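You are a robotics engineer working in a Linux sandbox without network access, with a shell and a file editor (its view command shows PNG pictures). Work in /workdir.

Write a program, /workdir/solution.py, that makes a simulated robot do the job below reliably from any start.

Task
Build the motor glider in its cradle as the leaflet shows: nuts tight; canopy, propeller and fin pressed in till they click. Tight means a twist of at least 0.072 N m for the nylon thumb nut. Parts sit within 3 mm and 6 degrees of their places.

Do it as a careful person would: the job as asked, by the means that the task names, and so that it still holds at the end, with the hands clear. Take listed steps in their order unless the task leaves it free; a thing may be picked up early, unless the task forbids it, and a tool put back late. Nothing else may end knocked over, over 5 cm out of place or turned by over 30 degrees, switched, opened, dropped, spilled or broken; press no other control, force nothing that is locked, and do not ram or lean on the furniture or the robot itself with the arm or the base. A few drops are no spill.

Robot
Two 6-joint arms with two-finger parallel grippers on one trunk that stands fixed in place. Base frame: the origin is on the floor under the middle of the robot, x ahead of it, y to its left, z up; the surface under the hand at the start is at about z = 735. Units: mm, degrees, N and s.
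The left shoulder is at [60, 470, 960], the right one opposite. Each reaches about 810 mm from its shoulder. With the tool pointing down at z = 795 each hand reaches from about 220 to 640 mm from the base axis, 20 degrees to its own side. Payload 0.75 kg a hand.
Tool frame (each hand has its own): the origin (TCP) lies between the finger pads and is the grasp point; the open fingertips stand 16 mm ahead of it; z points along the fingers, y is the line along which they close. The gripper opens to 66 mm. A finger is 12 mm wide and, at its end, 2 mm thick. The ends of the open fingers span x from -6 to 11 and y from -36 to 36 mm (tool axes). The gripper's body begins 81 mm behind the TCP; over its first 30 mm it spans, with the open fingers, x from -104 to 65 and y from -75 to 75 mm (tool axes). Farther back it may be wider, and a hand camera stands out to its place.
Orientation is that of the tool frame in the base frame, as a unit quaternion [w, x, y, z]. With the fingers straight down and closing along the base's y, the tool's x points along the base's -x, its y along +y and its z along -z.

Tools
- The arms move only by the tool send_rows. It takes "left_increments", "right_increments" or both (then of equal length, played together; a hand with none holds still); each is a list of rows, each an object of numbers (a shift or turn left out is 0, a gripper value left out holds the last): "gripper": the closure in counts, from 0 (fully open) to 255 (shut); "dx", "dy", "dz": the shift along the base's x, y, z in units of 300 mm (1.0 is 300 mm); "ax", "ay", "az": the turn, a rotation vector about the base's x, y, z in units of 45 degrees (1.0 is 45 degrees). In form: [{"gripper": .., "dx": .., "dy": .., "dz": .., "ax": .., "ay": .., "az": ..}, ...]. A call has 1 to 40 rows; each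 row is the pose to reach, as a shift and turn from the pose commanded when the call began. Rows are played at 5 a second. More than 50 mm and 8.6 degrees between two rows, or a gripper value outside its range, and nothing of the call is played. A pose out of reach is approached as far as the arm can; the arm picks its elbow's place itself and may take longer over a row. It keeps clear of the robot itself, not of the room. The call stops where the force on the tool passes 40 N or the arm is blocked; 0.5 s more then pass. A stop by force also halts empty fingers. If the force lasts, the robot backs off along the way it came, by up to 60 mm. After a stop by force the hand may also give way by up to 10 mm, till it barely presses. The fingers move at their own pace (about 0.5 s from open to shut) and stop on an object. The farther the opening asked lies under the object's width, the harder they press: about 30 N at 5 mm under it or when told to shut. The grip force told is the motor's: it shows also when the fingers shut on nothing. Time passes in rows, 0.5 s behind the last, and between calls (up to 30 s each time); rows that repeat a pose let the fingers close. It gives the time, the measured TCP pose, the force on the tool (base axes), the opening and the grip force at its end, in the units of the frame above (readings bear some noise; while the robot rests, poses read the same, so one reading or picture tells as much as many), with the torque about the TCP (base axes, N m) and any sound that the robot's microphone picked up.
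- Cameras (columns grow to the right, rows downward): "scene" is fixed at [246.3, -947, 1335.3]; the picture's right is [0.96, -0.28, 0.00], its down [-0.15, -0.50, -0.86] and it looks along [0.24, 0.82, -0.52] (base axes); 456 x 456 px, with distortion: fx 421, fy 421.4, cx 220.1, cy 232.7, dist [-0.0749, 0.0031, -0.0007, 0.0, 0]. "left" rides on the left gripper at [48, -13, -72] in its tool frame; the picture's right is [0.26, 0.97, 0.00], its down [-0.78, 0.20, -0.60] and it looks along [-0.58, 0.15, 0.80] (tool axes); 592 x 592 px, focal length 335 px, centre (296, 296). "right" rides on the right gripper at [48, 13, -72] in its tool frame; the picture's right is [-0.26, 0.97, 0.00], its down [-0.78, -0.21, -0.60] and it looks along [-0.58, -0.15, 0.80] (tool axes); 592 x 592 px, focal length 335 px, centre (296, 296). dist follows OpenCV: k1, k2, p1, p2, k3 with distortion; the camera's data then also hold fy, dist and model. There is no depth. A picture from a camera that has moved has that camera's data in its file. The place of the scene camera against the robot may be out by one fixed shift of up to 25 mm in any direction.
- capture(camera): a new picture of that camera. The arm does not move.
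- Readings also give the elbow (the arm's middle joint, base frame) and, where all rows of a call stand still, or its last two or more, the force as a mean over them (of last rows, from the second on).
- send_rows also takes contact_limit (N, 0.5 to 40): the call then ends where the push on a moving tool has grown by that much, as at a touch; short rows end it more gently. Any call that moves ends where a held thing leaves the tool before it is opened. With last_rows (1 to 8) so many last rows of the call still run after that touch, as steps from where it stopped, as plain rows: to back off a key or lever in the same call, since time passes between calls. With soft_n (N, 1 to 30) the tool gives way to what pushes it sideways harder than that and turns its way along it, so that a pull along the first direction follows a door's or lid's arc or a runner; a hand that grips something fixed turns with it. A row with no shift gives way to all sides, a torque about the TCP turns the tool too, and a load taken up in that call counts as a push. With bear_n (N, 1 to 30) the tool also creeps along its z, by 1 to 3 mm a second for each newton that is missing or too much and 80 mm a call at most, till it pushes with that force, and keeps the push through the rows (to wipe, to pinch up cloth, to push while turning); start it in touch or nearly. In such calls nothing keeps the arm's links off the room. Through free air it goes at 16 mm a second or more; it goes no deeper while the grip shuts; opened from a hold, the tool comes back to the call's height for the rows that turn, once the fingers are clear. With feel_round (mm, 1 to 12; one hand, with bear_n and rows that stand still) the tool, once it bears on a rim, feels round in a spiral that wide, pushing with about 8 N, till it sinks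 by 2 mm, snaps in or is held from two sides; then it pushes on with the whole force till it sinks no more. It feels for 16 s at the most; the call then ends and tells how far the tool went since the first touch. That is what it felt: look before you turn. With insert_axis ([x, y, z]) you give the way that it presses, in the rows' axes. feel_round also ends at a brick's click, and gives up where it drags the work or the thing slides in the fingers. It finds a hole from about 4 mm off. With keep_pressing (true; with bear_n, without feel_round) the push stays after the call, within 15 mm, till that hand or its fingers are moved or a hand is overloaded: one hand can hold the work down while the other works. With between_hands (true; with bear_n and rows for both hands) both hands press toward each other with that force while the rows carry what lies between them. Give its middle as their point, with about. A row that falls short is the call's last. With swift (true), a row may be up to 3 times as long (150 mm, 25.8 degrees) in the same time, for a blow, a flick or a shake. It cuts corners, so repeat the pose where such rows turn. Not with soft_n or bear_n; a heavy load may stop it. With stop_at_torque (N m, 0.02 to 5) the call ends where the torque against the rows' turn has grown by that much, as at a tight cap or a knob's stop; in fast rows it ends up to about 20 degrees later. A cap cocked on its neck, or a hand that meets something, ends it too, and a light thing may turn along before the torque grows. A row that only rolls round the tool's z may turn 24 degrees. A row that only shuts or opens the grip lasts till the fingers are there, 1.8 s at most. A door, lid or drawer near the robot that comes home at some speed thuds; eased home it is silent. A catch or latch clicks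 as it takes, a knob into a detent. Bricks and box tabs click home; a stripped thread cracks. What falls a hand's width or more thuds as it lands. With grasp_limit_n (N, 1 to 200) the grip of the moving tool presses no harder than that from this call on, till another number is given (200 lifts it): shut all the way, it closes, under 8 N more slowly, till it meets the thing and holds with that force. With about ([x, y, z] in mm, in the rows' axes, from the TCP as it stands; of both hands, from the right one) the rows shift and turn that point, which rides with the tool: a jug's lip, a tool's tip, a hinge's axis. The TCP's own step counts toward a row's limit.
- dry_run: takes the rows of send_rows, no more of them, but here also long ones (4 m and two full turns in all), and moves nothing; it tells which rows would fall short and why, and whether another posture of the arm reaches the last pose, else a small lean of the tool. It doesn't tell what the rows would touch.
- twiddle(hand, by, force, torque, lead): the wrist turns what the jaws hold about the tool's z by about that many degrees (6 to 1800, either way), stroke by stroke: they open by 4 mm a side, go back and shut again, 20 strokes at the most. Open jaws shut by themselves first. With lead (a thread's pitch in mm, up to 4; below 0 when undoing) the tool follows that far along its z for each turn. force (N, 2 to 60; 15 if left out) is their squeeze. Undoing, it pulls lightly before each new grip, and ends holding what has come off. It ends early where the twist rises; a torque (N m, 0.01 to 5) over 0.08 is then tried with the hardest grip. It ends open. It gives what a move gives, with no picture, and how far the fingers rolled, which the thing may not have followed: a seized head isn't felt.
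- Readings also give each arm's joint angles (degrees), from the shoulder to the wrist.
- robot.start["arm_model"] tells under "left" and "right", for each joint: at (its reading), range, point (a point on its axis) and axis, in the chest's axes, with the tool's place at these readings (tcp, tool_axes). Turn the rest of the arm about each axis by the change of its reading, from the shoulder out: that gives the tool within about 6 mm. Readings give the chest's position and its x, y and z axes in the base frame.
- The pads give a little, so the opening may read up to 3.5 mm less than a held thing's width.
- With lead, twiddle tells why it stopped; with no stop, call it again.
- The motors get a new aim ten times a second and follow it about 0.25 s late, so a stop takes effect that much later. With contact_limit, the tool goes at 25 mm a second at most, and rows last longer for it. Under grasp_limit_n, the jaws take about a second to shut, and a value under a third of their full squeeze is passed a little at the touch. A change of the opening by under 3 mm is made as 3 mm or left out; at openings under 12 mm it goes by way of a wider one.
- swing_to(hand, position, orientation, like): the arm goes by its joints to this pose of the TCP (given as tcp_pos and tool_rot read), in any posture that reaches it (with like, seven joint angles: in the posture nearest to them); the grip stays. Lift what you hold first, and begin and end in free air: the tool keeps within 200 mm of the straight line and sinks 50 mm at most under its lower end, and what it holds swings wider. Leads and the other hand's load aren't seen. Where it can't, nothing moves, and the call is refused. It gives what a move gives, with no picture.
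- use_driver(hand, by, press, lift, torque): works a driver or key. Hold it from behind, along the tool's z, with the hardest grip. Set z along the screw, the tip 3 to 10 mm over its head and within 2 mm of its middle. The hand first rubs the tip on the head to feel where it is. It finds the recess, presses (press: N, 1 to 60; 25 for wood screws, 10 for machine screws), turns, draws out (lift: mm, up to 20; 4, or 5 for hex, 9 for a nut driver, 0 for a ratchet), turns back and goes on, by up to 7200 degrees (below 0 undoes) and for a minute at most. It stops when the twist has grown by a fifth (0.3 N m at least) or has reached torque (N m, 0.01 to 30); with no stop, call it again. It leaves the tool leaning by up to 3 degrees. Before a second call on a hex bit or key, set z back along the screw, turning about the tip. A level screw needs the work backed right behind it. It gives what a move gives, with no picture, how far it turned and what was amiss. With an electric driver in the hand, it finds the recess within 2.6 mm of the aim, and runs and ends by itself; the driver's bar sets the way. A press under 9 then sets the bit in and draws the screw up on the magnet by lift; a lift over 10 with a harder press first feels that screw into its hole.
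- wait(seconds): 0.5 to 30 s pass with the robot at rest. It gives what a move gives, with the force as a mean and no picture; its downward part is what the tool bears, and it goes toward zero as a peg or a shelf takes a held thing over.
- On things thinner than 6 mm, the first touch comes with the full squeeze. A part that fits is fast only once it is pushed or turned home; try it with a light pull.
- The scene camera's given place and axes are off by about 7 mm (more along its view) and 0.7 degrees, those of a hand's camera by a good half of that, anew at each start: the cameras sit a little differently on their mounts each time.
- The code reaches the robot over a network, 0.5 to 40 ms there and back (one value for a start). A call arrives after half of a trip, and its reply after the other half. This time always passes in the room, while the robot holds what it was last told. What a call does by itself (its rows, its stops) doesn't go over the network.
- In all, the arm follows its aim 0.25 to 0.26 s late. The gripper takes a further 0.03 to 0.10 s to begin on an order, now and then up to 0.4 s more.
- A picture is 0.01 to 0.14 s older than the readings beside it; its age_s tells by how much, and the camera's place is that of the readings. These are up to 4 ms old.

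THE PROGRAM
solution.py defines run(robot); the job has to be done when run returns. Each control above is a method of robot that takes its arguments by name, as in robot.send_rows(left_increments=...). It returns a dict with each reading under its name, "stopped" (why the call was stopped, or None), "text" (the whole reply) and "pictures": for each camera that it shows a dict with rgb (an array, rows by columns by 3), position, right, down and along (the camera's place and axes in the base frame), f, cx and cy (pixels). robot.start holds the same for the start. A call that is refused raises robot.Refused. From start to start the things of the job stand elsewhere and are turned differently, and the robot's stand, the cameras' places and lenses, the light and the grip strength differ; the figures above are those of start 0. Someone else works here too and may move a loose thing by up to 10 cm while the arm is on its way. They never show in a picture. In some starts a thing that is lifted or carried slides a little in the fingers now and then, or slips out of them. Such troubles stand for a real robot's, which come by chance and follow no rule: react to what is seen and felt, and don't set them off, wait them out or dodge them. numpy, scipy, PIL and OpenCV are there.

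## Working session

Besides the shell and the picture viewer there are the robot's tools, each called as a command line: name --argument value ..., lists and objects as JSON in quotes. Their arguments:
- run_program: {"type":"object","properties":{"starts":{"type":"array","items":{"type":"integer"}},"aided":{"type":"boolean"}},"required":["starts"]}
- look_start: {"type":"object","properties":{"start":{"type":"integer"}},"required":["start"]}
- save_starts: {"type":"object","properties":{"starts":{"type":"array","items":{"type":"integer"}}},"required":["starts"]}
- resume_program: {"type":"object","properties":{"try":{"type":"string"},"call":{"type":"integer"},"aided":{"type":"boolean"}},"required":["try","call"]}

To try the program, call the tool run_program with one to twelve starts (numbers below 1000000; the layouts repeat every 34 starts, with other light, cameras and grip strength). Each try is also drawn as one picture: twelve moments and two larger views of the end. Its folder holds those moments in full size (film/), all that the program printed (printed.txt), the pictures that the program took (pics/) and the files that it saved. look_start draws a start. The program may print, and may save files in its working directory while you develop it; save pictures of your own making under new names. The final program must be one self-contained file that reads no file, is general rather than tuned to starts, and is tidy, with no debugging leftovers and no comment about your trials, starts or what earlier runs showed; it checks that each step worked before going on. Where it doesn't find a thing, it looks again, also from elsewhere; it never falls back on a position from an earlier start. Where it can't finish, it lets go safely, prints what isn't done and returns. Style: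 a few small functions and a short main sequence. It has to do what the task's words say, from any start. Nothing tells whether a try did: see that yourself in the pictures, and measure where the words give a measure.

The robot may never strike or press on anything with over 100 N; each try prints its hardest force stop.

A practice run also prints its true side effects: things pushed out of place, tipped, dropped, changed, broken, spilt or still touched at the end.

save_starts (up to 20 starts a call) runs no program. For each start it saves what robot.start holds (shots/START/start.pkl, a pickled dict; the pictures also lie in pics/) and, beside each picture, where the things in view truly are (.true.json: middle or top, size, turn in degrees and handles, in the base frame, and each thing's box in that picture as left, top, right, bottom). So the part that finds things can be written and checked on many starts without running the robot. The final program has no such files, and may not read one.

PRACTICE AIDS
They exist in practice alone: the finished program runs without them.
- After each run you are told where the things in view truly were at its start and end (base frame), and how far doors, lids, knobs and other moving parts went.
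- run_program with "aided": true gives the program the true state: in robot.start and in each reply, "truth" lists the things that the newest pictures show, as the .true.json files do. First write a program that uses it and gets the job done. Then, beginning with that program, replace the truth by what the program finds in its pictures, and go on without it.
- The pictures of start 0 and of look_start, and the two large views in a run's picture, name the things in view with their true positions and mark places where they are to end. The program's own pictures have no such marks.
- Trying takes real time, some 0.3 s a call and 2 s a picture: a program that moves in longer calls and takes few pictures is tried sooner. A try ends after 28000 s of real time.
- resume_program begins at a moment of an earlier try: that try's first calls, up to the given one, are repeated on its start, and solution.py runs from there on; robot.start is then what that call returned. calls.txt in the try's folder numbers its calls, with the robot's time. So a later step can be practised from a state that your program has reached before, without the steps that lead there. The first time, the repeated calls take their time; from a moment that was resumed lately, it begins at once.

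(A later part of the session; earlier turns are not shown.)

```bash
cd /workdir; cat src/g_find.py
```

```text
from f_plan import *  #DEV


# ---------------------------------------------------------------- finding and measuring

CELLS = corners(np.arange(-225, 351, 25), np.arange(-550, 551, 25), [3])
SPACE = corners(np.arange(-230, 291, 8), np.arange(-520, 521, 8), (-4, 4, 12, 24, 38, 54, 70, 80, 92, 104))
OPEN_HAND = fingers(66)
SQUARES = 49.5 * np.array([0 * X, X, -X, Y, -Y])
Hint = collections.namedtuple('Hint', 'score frame sure part spot')


def screens(bench, arm, but=None):
    """What may hide a part from an arm's camera."""
    held = [] if arm.load in (None, but) else [(arm.load.shape, arm.tool @ arm.hold)]
    return bench.things(but) + [arm.hand] + held


def looking_at(arm, target, distance, azimuth, elevation):
    """The tool's pose with its camera that far from a target, looking down on it."""
    turn = rot(azimuth * Z) @ rot((elevation + 127) * Y)
    return pose(target - distance * rot(azimuth * Z) @ rot(elevation * Y) @ X - turn @ arm.mount[:3, 3], turn)


def find_bearings(bench, arm, count):
    """Looks at the board from several sides until the arm knows where it stands, and on which of the grid's squares."""
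    side, landmarks, votes = np.array([1, 1 if arm.side == 'left' else -1, 1]), bench.landmarks(), []
    for target, azimuth, elevation, gap in 2 * [((-20, 120, 0), -45, 60, 66), ((0, 300, 0), 15, 70, 30), ((20, 330, 0), -10, 50, 66),
                                                ((-60, 40, 0), -60, 70, 66), ((-80, 250, 0), -25, 75, 66)]:
        bench.travel(arm, looking_at(arm, side * target, 300, side[1] * azimuth, elevation), gap)
        picture = arm.capture()
        if len(arm.finger_views) < 5 or not arm.mounted:
            arm.find_fingers(picture)
        view = arm.look(picture, landmarks)
        if arm.located:
            votes.append([view.fit(landmarks, pose(shift), spread(1, 1, 0.1, 0.1, 0.1, 0.1), [arm.hand], (4, 2))[2] for shift in SQUARES])
            note('squares', votes[-1])  #DEV
        if len(votes) >= count:
            best, second = np.argsort(np.sum(votes, 0))[:-3:-1]
            if best == 0 and np.sum(votes, 0)[best] > np.sum(votes, 0)[second] + 30:
                return
            if best != 0:
                arm.board_moved(SQUARES[best], 0.1)
                votes = []
    raise Trouble('the board is not found')


def wake(bench):
    """Calibrates both arms on the board, and notes where it stands."""
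    for arm in bench.arms:
        for gap in (30, 66):
            arm.grip(gap)
            picture = arm.capture()
            arm.find_fingers(picture)
        arm.look(picture, bench.landmarks())
    for arm in bench.arms:
        find_bearings(bench, arm, 3)
    bench.board_home = bench.board_place()


def in_sight(bench, view, tool, points):
    """Which points a hand's camera would see past the fingers, the stands and the glider."""
    pixels, away = view.project(points), norm(points - view.camera[:3, 3], axis=1)
    seen = view.inside(pixels, 35) & (away < 420)
    for shape, frame in bench.things()[:2] + [(OPEN_HAND, tool)]:
        seen[seen] = view.depths(pixels[seen], shape, frame).min(0) > away[seen] - 12
    return seen


def outlooks(bench):
    """Poses from which a hand can look round, each with the cells that its camera has in plain sight."""
    result = []
    for arm, waist, far, lean, roll in itertools.product(bench.arms, range(-60, 61, 15), range(300, 651, 70), (-30, -10, 10), (-60, 0, 60)):
        tool = arm.ends(arm.errors)[0] @ pose(turn=waist * Z) @ pose((far, 0, -20), (180 - lean) * Y) @ pose(turn=roll * Z)
        if -170 < tool[0, 3] < 230 and abs(tool[1, 3]) < 470 and strain(arm.joints_at(tool)) < 2:
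            result.append((arm, tool, in_sight(bench, View.planned(tool @ arm.mount), tool, CELLS)))
    return result


def overhang(points):
    """How far points lie beyond the board's edge."""
    return (np.abs(points[..., :2]) - BOARD_HALF).max(-1)


def propped(part, frame):
    """A part that lies level across the board's edge, tipped over it until it meets the table."""
    middle, points = apply(frame, part.shape.middle), apply(frame, part.shape.points)
    axis = np.argmax(np.abs(middle[:2]) - BOARD_HALF)
    out = np.sign(middle[axis]) * np.eye(3)[axis]
    beyond = (points[points[:, 2] < 3] @ out).max() - BOARD_HALF[axis]
    return moved(frame, np.r_[0, 0, 0, np.degrees(np.arcsin(BOARD_THICKNESS / max(beyond, 19))) * np.cross(Z, out)], BOARD_HALF[axis] * out)


def ways_to_lie(bench, part, view, pixel):
    """Groups of frames in which a part could rest behind a pixel: on the board, the table, their edge or something else."""
    away = min(view.depths(pixel[None], *thing).min() for thing in bench.things(part)[1:])
    tops = [(view.camera[:3, 3] + away * view.rays(pixel[None])[0])[2]] if away < np.inf else []
    for level, rest in itertools.product([0, -BOARD_THICKNESS / 2, -BOARD_THICKNESS] + tops, part.rests):
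        middle = view.on_level(pixel, level + apply(rest, part.shape.middle)[2])[0]
        frames = [pose((*middle[:2], level), turn * Z) @ rest for turn in range(0, 360, 15)]
        inmost = [overhang(apply(frame, part.shape.points)).min() for frame in frames]
        if level == -BOARD_THICKNESS:
            yield [frame for frame, reach in zip(frames, inmost) if reach > -6]
        elif level == -BOARD_THICKNESS / 2:
            frames = [propped(part, pose(-level * Z) @ frame) for frame, reach in zip(frames, inmost) if reach < 0 and overhang(middle) > -4]
            yield [frame for frame in frames if apply(frame, part.shape.points)[:, 2].min() < 1 - BOARD_THICKNESS]
        elif overhang(middle) < 5:
            yield frames


def play(part, frame):
    """How far a resting part may be from where it is thought to be."""
    flat = min(angle(frame[2, :3], rest[2, :3]) for rest in part.rests) < 2 and apply(frame, part.shape.points)[:, 2].min() < 1.5
    return spread(4, 4, 0.2, 0.3, 0.3, 8) if flat and frame is not part.home else spread(4, 4, 1, 3, 3, 8)


def likelihood(part, frame):
    """A bonus for standing upright, or for having toppled away from the board."""
    middle = apply(frame, part.shape.middle)
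    outward = unit(np.sign(middle[:2]) * np.maximum(np.abs(middle[:2]) - BOARD_HALF + 30, 0))
    steady = frame[2, 2] > 0.999 and overhang(middle) < -8
    return 0.04 * frame[2, 2] + 0.03 * frame[:2, 2] @ outward + (0.05 if part.upset else 0.15) * steady


def sightings(bench, arm, view, part):
    """The patches of a view that have a part's colour and about its size, each with where it lies."""
    tones, body, others = view.tones(), part.shape.solids[0], screens(bench, arm, part)
    hidden, sides, pulled = view.cover(others), np.ptp(body.points, axis=0), bench.board_home[0] - bench.board_distance()
    built_in = [(other.shape, bench.fuselage @ other.seat) for other in bench.parts if other.done]
    blocked = view.cover([thing for thing in others + built_in if thing[0].solids[0].tint not in (None, PALE)]) if part.vivid else hidden
    for hull in view.patches(tones @ np.array(body.tint, 'f4'), blocked, 17 if part.name == 'servo' else 3):
        patch = Patch(hull, hidden)
        spot, colour = view.on_level(patch.centre, 8)[0], np.median(tones[tuple((np.argwhere(patch.mask) + patch.corner[::-1]).T)], 0)
        area = patch.mask.sum() * (apply(inv(view.camera), spot)[2] / view.focal) ** 2 / sides.prod()
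        on_table = overhang(spot) < 12 or (-185 < spot[0] - pulled < 310 and abs(spot[1]) < 600)
        if on_table and 0.25 / sides.max() < area < 3 * norm(1 / sides) and has_hue(colour, part.colour):
            yield patch, spot


def recognise(bench, arm, view, part, patch, earlier=()):
    """How well a patch is explained by a part, in this view and earlier ones; the best frame for it; and whether that is certain."""
    body, others, found = part.shape.solids[0], screens(bench, arm, part), [(0, None, False)]

    def aligned(frame):
        for _ in range(2):
            overlap, _, off = patch.match(view.project(apply(frame, body.points)))
            frame = pose(np.subtract(*view.on_level(patch.centre - [off, 0 * off], apply(frame, body.middle)[2]))) @ frame
        return overlap + likelihood(part, frame), frame

    tries = [entry for frames in ways_to_lie(bench, part, view, patch.centre)
             for entry in sorted(map(aligned, frames), key=lambda entry: -entry[0])[:4 // len(part.twins) or 1]]
    for _, guess in [entry for entry in sorted(tries, key=lambda entry: -entry[0])[:20] if entry[0] > 0.6]:
        middle = apply(guess, part.shape.middle)
        frame, _, agree, expected = view.fit(part.shape, guess, play(part, guess), others, (6, 3, 2), middle)
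        overlap, shown, _ = patch.match(view.project(apply(frame, body.points)))
        if overlap > 0.6 and agree > max(9, 0.4 * expected) and room(bench.obstacles(part), apply(frame, part.cloud)) > -4:
            checks = [other.fit(part.shape, frame, spread(0.4, 0.4, 0.1, 0.1, 0.1, 0.5), bench.things(part) + [other.hand], (3, 2), middle)[2:]
                      for other in earlier if other.inside(other.project(middle), 0) and angle(middle - other.camera[:3, 3], middle - view.camera[:3, 3]) > 10]
            agreed, checked = np.sum([(0, 0)] + checks, 0)
            share, near = (agree + agreed) / (expected + checked + 5), norm(middle - view.camera[:3, 3]) < 150 + 2 * body.radius
            sure = shown > 0.75 and overlap > 0.65 and (agree > 0.7 * expected and near and not part.upset or share > 0.65 and agreed > 15)
            note('try', part.name, middle, frame[2, :3], overlap, shown, agree, expected, agreed, checked)  #DEV
            found.append((0.5 * overlap + share + likelihood(part, frame), frame, sure))
    return max(found, key=lambda entry: entry[0])


def evidence(bench, view, colour):
    """A map of a view: 1 where it shows a colour, -1 where it doesn't, and 0 where a known thing would show it anyway."""
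    things = bench.things()
    if (colour, len(things)) not in view.evidence:
        known = [(part.coats, bench.fuselage @ part.seat if part.done else part.frame) for part in bench.parts if part.frame is not None]
        points = [apply(frame, coat[colour][:, :3]) for coat, frame in known + [(FUSELAGE_COATS, bench.fuselage)] if colour in coat]
        own = view.splat(np.vstack(points + [np.zeros((0, 3))]))
        shown = np.where(has_hue(view.tones(), colour), ~view.cover(things[:1]), -1)
        view.evidence[colour, len(things)] = np.pad((shown * ~own)[6:-6, 6:-6], 6).astype('i1')
        view.backdrop = view.distances(things + [view.hand]).astype('f4')
    return view.evidence[colour, len(things)].astype('f4')


def can_lie(bench, part, frame):
    """Whether a part would rest on something at a frame, and not in it; over the deck it may reach into a pocket or cover things."""
    least = -14 if apply(frame, part.shape.middle)[2] > DECK - 1 else -4
    return least < room(bench.obstacles(part), apply(frame, part.cloud)) < 5


def ground_level(points):
    return np.where(overhang(points) > 0, -BOARD_THICKNESS, 0)


def colour_search(bench, part, views, places, guesses):
    """Tosses a part about at some places, and improves the best throws by chance until it covers its colours in the views.

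    Gives those frames and the guesses, each with its rating.
    """
    random, centred, half = np.random.default_rng(len(views)), pose(-part.shape.middle), part.shape.high - part.shape.middle
    outline, levers = apply(centred, part.shape.points[::1 + len(part.shape.points) // 30]), np.sqrt(half @ half - half ** 2)
    layers = [(view, evidence(bench, view, colour), apply(centred, points[:60, :3]), points[:60, 3:])
              for view in views for colour, points in part.coats.items()]

    def rate(frames, images):
        ends = apply_all(frames, outline)
        total = -np.maximum(ground_level(ends) - ends[..., 2], 0).max(1) / 40
        for (view, _, points, normals), image in zip(layers, images):
            sights = np.einsum('ij,ijk->ik', unit(frames[:, :3, 3] - view.camera[:3, 3]), frames[:, :3, :3])
            total += (view.lookup(image, apply_all(frames, points)) * np.abs(sights @ normals.T)).mean(1) * 2 / len(layers)
        return total

    count = 4000
    frames = poses(np.zeros(3), random.normal(0, 15, (count, 3))) @ poses(np.zeros(3), random.uniform(0, 360, (count, 1)) * Z)
    frames[:, :3, :3] = frames[:, :3, :3] @ random.choice(part.rests + 2 * part.rests[:1], count)[:, :3, :3]
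    frames[:, :3, 3] = random.choice(places, count) - np.einsum('ijk,ik->ij', frames[:, :3, :3], random.choice(layers[0][2], count))
    for scale, kept in ((5, 60), (3, 30), (2, 12), (1, 6)):
        scale *= 0.6 + norm(half) / 80
        images = [cv2.GaussianBlur(layer[1], (0, 0), scale) for layer in layers]
        frames = frames[np.argsort(-rate(frames, images))[:kept]]
        for _ in range(10):
            steps = random.normal(0, 2 * scale, (16 * kept, 6)) * random.uniform(0, 1, (16 * kept, 6)) ** 2
            steps[::16] = 0
            tries = np.repeat(frames, 16, 0) @ poses(steps[:, :3], np.degrees(steps[:, 3:] / levers))
            frames = tries[16 * np.arange(kept) + rate(tries, images).reshape(kept, 16).argmax(1)]
    frames = np.array([*frames, *(guess @ inv(centred) for guess in guesses)])
    return zip(rate(frames, images), frames @ centred)


def seat_near(bench, part, place):
    """The middle of a part in its seat if that is about under a place, else None."""
    middle = apply(bench.fuselage @ part.seat, part.shape.middle)
    return middle if place is not None and norm((place - middle)[:2]) < 45 else None


def wedged(bench, part):
    """Frames in which a part may stick in its seat: straight at some depth, or with one edge up."""
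    seat, (width, length, _) = bench.fuselage @ part.seat, part.shape.high - part.shape.low
    tilts = [np.degrees(np.arcsin(np.clip(share * part.depth / side, -0.85, 0.85))) * axis
             for share in (-2, -1, 1, 2) for axis, side in ((X, length), (Y, width))]
    steps = [np.r_[share * (part.depth + part.thread) * part.way, 0, 0, 0] for share in (0, 0.5, 1)]
    return [moved(seat, step, apply(seat, part.shape.middle)) for step in steps + [np.r_[0.4 * part.depth * part.way, tilt] for tilt in tilts]]


def hunt(bench, part, views, spot, reach):
    """Looks within about some reach of a spot for a part that may lie any way, also leaning on something, in several views at once."""
    seen = np.array([view.lookup(cv2.blur(evidence(bench, view, next(iter(part.coats))), (5, 5)), SPACE) for view in views])
    best = np.argsort(norm(SPACE - spot, axis=1) / reach - seen.sum(0) / np.sqrt(np.abs(seen).sum(0) + 1))[:int(len(part.cloud) ** 0.5)]
    views = [views[index] for index in np.argsort(-np.maximum(seen[:, best], 0).sum(1))[:5]]
    found = []
    for match, frame in colour_search(bench, part, views, SPACE[best], [] if seat_near(bench, part, spot) is None else wedged(bench, part)):
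        middle, doubt, counts = apply(frame, part.shape.middle), spread(3, 3, 3, 5, 5, 5), {}
        for view, reaches in [(view, reaches) for reaches in ((8, 4, 2), (3, 2)) for view in views]:
            fit = view.fit(part.shape, frame, doubt + spread(*6 * [0.4]), bench.things(part) + [view.hand], reaches, middle)
            counts[view] = fit[2:]
            if fit[2] > 0.4 * fit[3]:
                frame, doubt = fit[:2]
        eyes = [view.camera[:3, 3] - middle for view, (agree, expected) in counts.items() if agree > max(15, 0.55 * expected)]
        share = quality((0, 0, *np.sum(list(counts.values()), 0)))
        sure = share > 0.6 and max((angle(a, b) for a, b in itertools.combinations(eyes, 2)), default=0) > 15
        fair = match > -0.02 and can_lie(bench, part, frame)
        note('hunt', part.name, match, share, len(eyes), fair, apply(frame, part.shape.middle), frame[2, :3])  #DEV
        found.append(Hint((0.5 * match + share + 0.03 * frame[2, 2]) * fair, frame, sure and fair, part, middle))
    return max(found, key=lambda hint: hint.score)


def spot_parts(bench, arm, view, earlier, hints):
    """Looks in a view for the parts whose places are not known, the bigger ones first, and adds what it sees to the hints.

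    Once a part is certain to be at a spot, the best reading of that spot tells how it lies.
    """
    passed = set()
    for part in sorted(bench.parts, key=lambda part: -np.prod(part.shape.high - part.shape.low)):
        if part.frame is not None or part.name in passed or (part.home is not None and measure(bench, arm, view, part, part.home, 0.8)):
            continue
        found = [Hint(*recognise(bench, arm, view, part, patch, earlier), part, spot) for patch, spot in sightings(bench, arm, view, part)]
        hints += found
        [note('hint', part.name, hint.score, apply(hint.frame, part.shape.middle), hint.frame[2, :3], hint.sure) for hint in found if hint.score]  #DEV
        if sure := max((hint for hint in found if hint.sure), key=lambda hint: hint.score, default=None):
            same = [hint for hint in hints if hint.frame is not None and hint.part.name == part.name and norm(apply(hint.frame - sure.frame, part.shape.middle)) < 12]
            part.frame = max(same, key=lambda hint: hint.score + 0.05 * (hint is sure)).frame
            note('spotted', part.name, sure.score, apply(part.frame, part.shape.middle), part.frame[2, :3])  #DEV
        else:
            passed.add(part.name)


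def vantage(bench, part, spot, earlier):
    """An arm and a pose for a close look at a spot, from another side than the earlier views."""
    radius, choices = part.shape.solids[0].radius, []
    around = np.r_[ring(min(radius, 50) + 6, *spot, 8), 4 * [spot]]
    for arm, azimuth, elevation, more in itertools.product(bench.arms, range(-120, 121, 30), (45, 58, 72, 86, 100), (0, 50, 110)):
        tool = looking_at(arm, spot, 135 + 2 * min(radius, 80) + more, azimuth, elevation)
        fresh = min([25] + [angle(spot - view.camera[:3, 3], spot - apply(tool, arm.mount[:3, 3])) for view in earlier])
        choices.append((strain(arm.joints_at(tool)) + more / 25 + abs(elevation - 58) / 20 - fresh / 8, arm, tool))
    rated = []
    for cost, arm, tool in sorted(choices, key=lambda choice: choice[0])[:40]:
        if cost < np.inf and room(bench.obstacles(), apply(tool, hand_cloud(66)[0])) > 20 and apply(tool, PINCH)[2] > 50:
            view = View.planned(tool @ arm.mount)
            rated.append((cost + 0.7 * np.sum(~in_sight(bench, view, tool, around)), arm, tool))
    return min(rated, key=lambda choice: choice[0])[1:] if rated else None


def lettering(bench, view, part, frame):
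    """How much more print a view shows on the upper half of a box's side than on the lower one."""
    half, eye = part.shape.high, apply(inv(frame), view.camera[:3, 3]) - part.shape.middle
    face = apply(frame, corners([np.sign(eye[0]) * half[0]], np.arange(2.5 - half[1], half[1] - 2.4, 0.4), np.r_[4:9, 11:16] + 0.5))
    pixels, away = view.project(face), norm(face - view.camera[:3, 3], axis=1)
    seen = view.inside(pixels, 2) & np.all([view.depths(pixels, *thing).min(0) > away for thing in bench.things(part) + [view.hand]], 0)
    if seen.mean() < 0.98 or abs(unit(eye)[0]) < 0.3 or norm(eye) > 400:
        return 0
    shades = np.log(view.colours(pixels.reshape(-1, 10, 2)).sum(2) + 40)
    grain = np.abs(shades - cv2.blur(shades, (1, 9))).mean(0)
    return (grain[5:].mean() - grain[:5].mean()) / (grain.mean() + 0.004)


def read_label(bench, part, views):
    """Finds out which way up a box is, which its outline doesn't tell, from these views and more if need be."""
    for attempt in range(4):
        votes = np.array([sum(lettering(bench, view, part, frame) for view in views) for frame in part.frame @ part.flips])
        note('label', part.name, votes, part.frame[2, :3])  #DEV
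        if votes.max() > 0.55 or attempt == 3 or not (place := vantage(bench, part, apply(part.frame, part.shape.middle), views)):
            break
        bench.travel(*place, 66)
        views.append(place[0].look())
        measure(bench, place[0], views[-1], part, part.frame)
    if votes.max() > 0.4:
        frame = part.frame @ part.flips[votes.argmax()]
        part.frame = pose(np.subtract(*[apply(each, part.shape.points)[:, 2].min() for each in (part.frame, frame)]) * Z) @ frame


def follow_up(bench, part, views, hints, spot):
    """Hunts for a part that isn't seen lying in any plain way: at a spot just looked at, or anywhere once there are views enough."""
    if spot is None and len(views) < (2 if part.upset else 10):
        return
    hints.append(hunt(bench, part, views, *((0 * X if part.lost_at is None else part.lost_at, 400) if spot is None else (spot, 15))))
    if hints[-1].sure:
        part.frame = hints[-1].frame
        note('hunted', part.name, hints[-1].score, hints[-1].spot, part.frame[2, :3])  #DEV


def search(bench, wanted):
    """Looks round until these parts are found, first near where they were last, and takes a close look at whatever may be one."""
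    hope, missing = np.where(overhang(CELLS) < 40, 1.0, 0.2), [part for part in wanted if part.frame is None]
    if not missing:
        return
    choices, views, hints, tried, surveys = outlooks(bench), [], [], [], 0
    for part in missing:
        if part.lost_at is not None:
            hope += 20 * (norm((CELLS - part.lost_at)[:, :2], axis=1) < 120)
        if (spot := seat_near(bench, part, part.lost_at)) is not None:
            hints.append(Hint(2.2, None, False, part, spot))
    while missing := {part.name: part for part in wanted[::-1] if part.frame is None}:
        if len(views) >= 40:
            raise Trouble(f"not found: {', '.join(missing)}")
        lying = bench.things()[2:]
        rated = [(score - 0.6 * sum(name == part.name and norm(spot - old) < 30 for name, old in tried), part.name, spot)
                 for score, _, _, part, spot in hints if part.name in missing and (not lying or room(lying, spot[None]) > 3)]
        score, name, spot = max(rated, key=lambda hint: hint[0], default=(-1, None, None))
        if score > max(1.55 - 0.3 * surveys, 0.72):
            tried.append((name, spot))
            place, sought = vantage(bench, missing[name], spot, views), [missing[name]]
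        else:
            hinted = sum(norm(CELLS - spot, axis=1) < 30 for _, _, spot in rated) > 0
            arm, tool, seen = choices.pop(np.argmax([hope * (1 + 5 * hinted) @ seen for _, _, seen in choices]))
            place, sought, spot, hope, surveys = (arm, tool), missing.values(), None, hope * np.where(seen, 0.1, 1), surveys + 1
        if place:
            bench.travel(*place, 66)
            views.append(place[0].look())
            boxes = [part for part in bench.parts if part.frame is None and len(part.flips) > 1]
            spot_parts(bench, place[0], views[-1], views[:-1], hints)
            for part in sought:
                if part.frame is None:
                    follow_up(bench, part, views, hints, spot)
            for part in boxes:
                if part.frame is not None and not entered(bench, part):
                    read_label(bench, part, views)


def measure(bench, arm, view, part, guess, share=0.52):
    """Refines where a resting part is from a guess; tells whether that share of its outline is seen there."""
    middle, others = apply(guess, part.shape.middle), screens(bench, arm, part)
    fits = [view.fit(part.shape, guess, play(part, guess), others, (12, 6, 3, 2), middle)]
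    if quality(fits[0]) < 0.75:
        round_on_top = len(part.twins) > 2 and abs(guess[2, 2]) > 0.9
        turns = [turn * (guess[:3, 1] if guess is part.home else Z) for turn in ([0] if round_on_top else range(-16, 17, 4))]
        start = view.seek(part.shape, [moved(guess, np.r_[0, 0, 0, turn], middle) for turn in turns], corners(*2 * [np.arange(-12, 13, 1.5)], [0]))
        fits.append(view.fit(part.shape, start, play(part, guess), others, (6, 3, 2), middle))
    frame, _, agree, expected = max(fits, key=quality)
    note('measure', part.name, [fit[2:] for fit in fits], between(guess, frame, middle))  #DEV
    if agree > max(15, share * expected):
        part.frame = frame
        return True
    return False


def squashed(arm):
    """The shape of the held part; foam is narrower in the grip."""
    if not arm.load.foam:
        return arm.load.shape
    return arm.load.shape.at(np.diag([*(1 + (min((arm.gap + 1) / arm.width, 1) - 1) * arm.hold[1, :3].round() ** 2), 1]))


def measure_load(bench, arm, view, doubt, turns=((0, 0, 0),)):
    """Refines how a part sits in the fingers, in which it may have made one of some turns; searches farther where it has slipped."""
    tool, part, shape = arm.tool, arm.load, squashed(arm)
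    pinch, others = apply(tool, PINCH), screens(bench, arm, part)
    guesses = [tool @ moved(arm.hold, np.r_[0, 0, 0, turn], PINCH) for turn in turns]
    fits = [max((view.fit(shape, guess, turned(doubt, tool), others, (10, 5, 3, 2), pinch) for guess in guesses), key=quality)]
    arm.hold = inv(tool) @ (guesses[0] if len(turns) == 1 else fits[0][0])
    if quality(fits[0]) < 0.75:
        frames = [tool @ moved(arm.hold, np.r_[0, 0, 0, turn * Y], PINCH) for turn in range(-24, 25, 4)]
        start = view.seek(shape, frames, corners(np.arange(-9, 10, 1.5), [0], np.arange(-6, 10, 1.5)) @ tool[:3, :3].T)
        fits.append(view.fit(shape, start, turned(spread(2, 1, 2, 2, 4, 2), tool), others, (8, 5, 3, 2), pinch))
    frame, _, agree, expected = fits[-1] if quality(fits[-1]) > max(0.69, quality(fits[0]) + 0.15) and fits[-1][2] > fits[0][2] + 22 else fits[0]
    note('load', part.name, [fit[2:] for fit in fits], between(arm.hold, inv(tool) @ frame, PINCH))  #DEV
    if agree > max(12, 0.45 * expected):
        arm.hold = inv(tool) @ frame


def measure_glider(bench, arm, view, point, slid, sunk):
    """Refines where the glider lies; it has a little play in its cradle, slides along it and gives under a push."""
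    others, shifts = [thing for thing in screens(bench, arm) if thing[0] is not bench.glider], np.arange(-12, 12.1, 0.5)
    guess, doubt = moved(FUSELAGE_HOME, bench.fuselage[1, 3] * Y), spread(0.7, 0.6, sunk, sunk / 4, 0.7, 0.2)

    def oddness(shift):
        return np.minimum((shift / slid) ** 2, 10)

    shift = shifts[np.argmax(view.slide(bench.glider, guess, others, shifts) - oddness(shifts))]
    fits = [view.fit(bench.glider, moved(guess, along * Y), doubt, others, (10, 5, 3, 2), point) for along in {0, shift * (abs(shift) > 1)}]
    if max(map(quality, fits)) < 0.65:
        frames = [moved(FUSELAGE_HOME, (0, 0, 0, 0, 0, turn)) for turn in (0, -1.5, 1.5)]
        start = view.seek(bench.glider, frames, corners(np.arange(-3, 3.1), np.arange(-4, 20), np.arange(-2, 2.1)))
        far = view.fit(bench.glider, start, doubt + spread(1, 3, 1, 0.3, 1, 0.5), others, (6, 3, 2), point)
        fits += [far] if quality(far) > max(map(quality, fits)) + 0.15 else []
    frame, _, agree, expected = max(fits, key=lambda fit: fit[2] - oddness(fit[0][1, 3] - guess[1, 3]))
    note('glider', [fit[2:] for fit in fits], between(FUSELAGE_HOME, frame, point))  #DEV
    if agree > max(20, 0.5 * expected):
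        bench.fuselage = frame


def measure_seated(bench, arm, part):
    """Measures a part that has been let go at its seat; tells whether it is seen there."""
    view, middle = arm.look(), apply(part.frame, part.shape.middle)
    measure_glider(bench, arm, view, middle, 1.5, 0.3)
    seat, others = bench.fuselage @ part.seat, screens(bench, arm, part)
    guesses = [part.frame] + [pose(height * part.way) @ seat for height in (0, part.depth / 2, part.depth)]
    snug = view.fit(part.shape, seat, spread(0.5, 0.5, 0.4, 1, 1, 1), others, (10, 5, 3, 2), middle)
    loose = max((view.fit(part.shape, guess, spread(2, 2, 2, 5, 5, 5), others, (12, 6, 3, 2), middle) for guess in guesses), key=quality)
    frame, _, agree, expected = loose if quality(loose) > quality(snug) + 0.08 else snug
    note('seated', part.name, snug[2:], loose[2:], between(seat, frame, middle))  #DEV
    if agree > max(12, 0.55 * expected):
        part.frame = frame
        return True
    return False


def inspect(bench, part, arm=None):
    """Finds out how a part lies at its seat, from where the arm is or else from other sides."""
    spot, views = apply(part.frame, part.shape.middle), []
    if arm and measure_seated(bench, arm, part):
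        return
    for attempt in range(2):
        if place := vantage(bench, part, spot, views):
            bench.travel(*place, 66)
            if measure_seated(bench, place[0], part):
                return
            views.append(View.planned(place[1] @ place[0].mount))
    part.lose(spot, True)
    raise Trouble(f'the {part.name} is not seen in its seat')


def misfit(bench, part):
    """How far a part is out of its seat, beside it and turned from it."""
    if part.frame is None:
        return np.full(3, np.inf)
    seat = bench.fuselage @ part.seat
    miss = min((between(seat, part.frame @ twin, apply(seat, part.shape.middle)) for twin in part.twins), key=lambda miss: norm(miss[3:]))
    out = miss[:3] @ part.way
    return np.array([out, norm(miss[:3] - out * part.way), norm(miss[3:5] if len(part.twins) > 2 else miss[3:])])


def entered(bench, part):
    """Whether a part is at least part way in its seat."""
    return np.all(misfit(bench, part) < ((part.thread + part.depth - 3, 5.5, 30) if part.thread else (max(part.depth - 3, 2), 2.5, 8)))


def is_flush(bench, part):
    return bool(np.all(misfit(bench, part) < ((1.5, 5.5, 30) if part.thread else (1.5, 2.2, 5))))


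def is_home(bench, part):
    return part.clicked if part.clicks else is_flush(bench, part)
```

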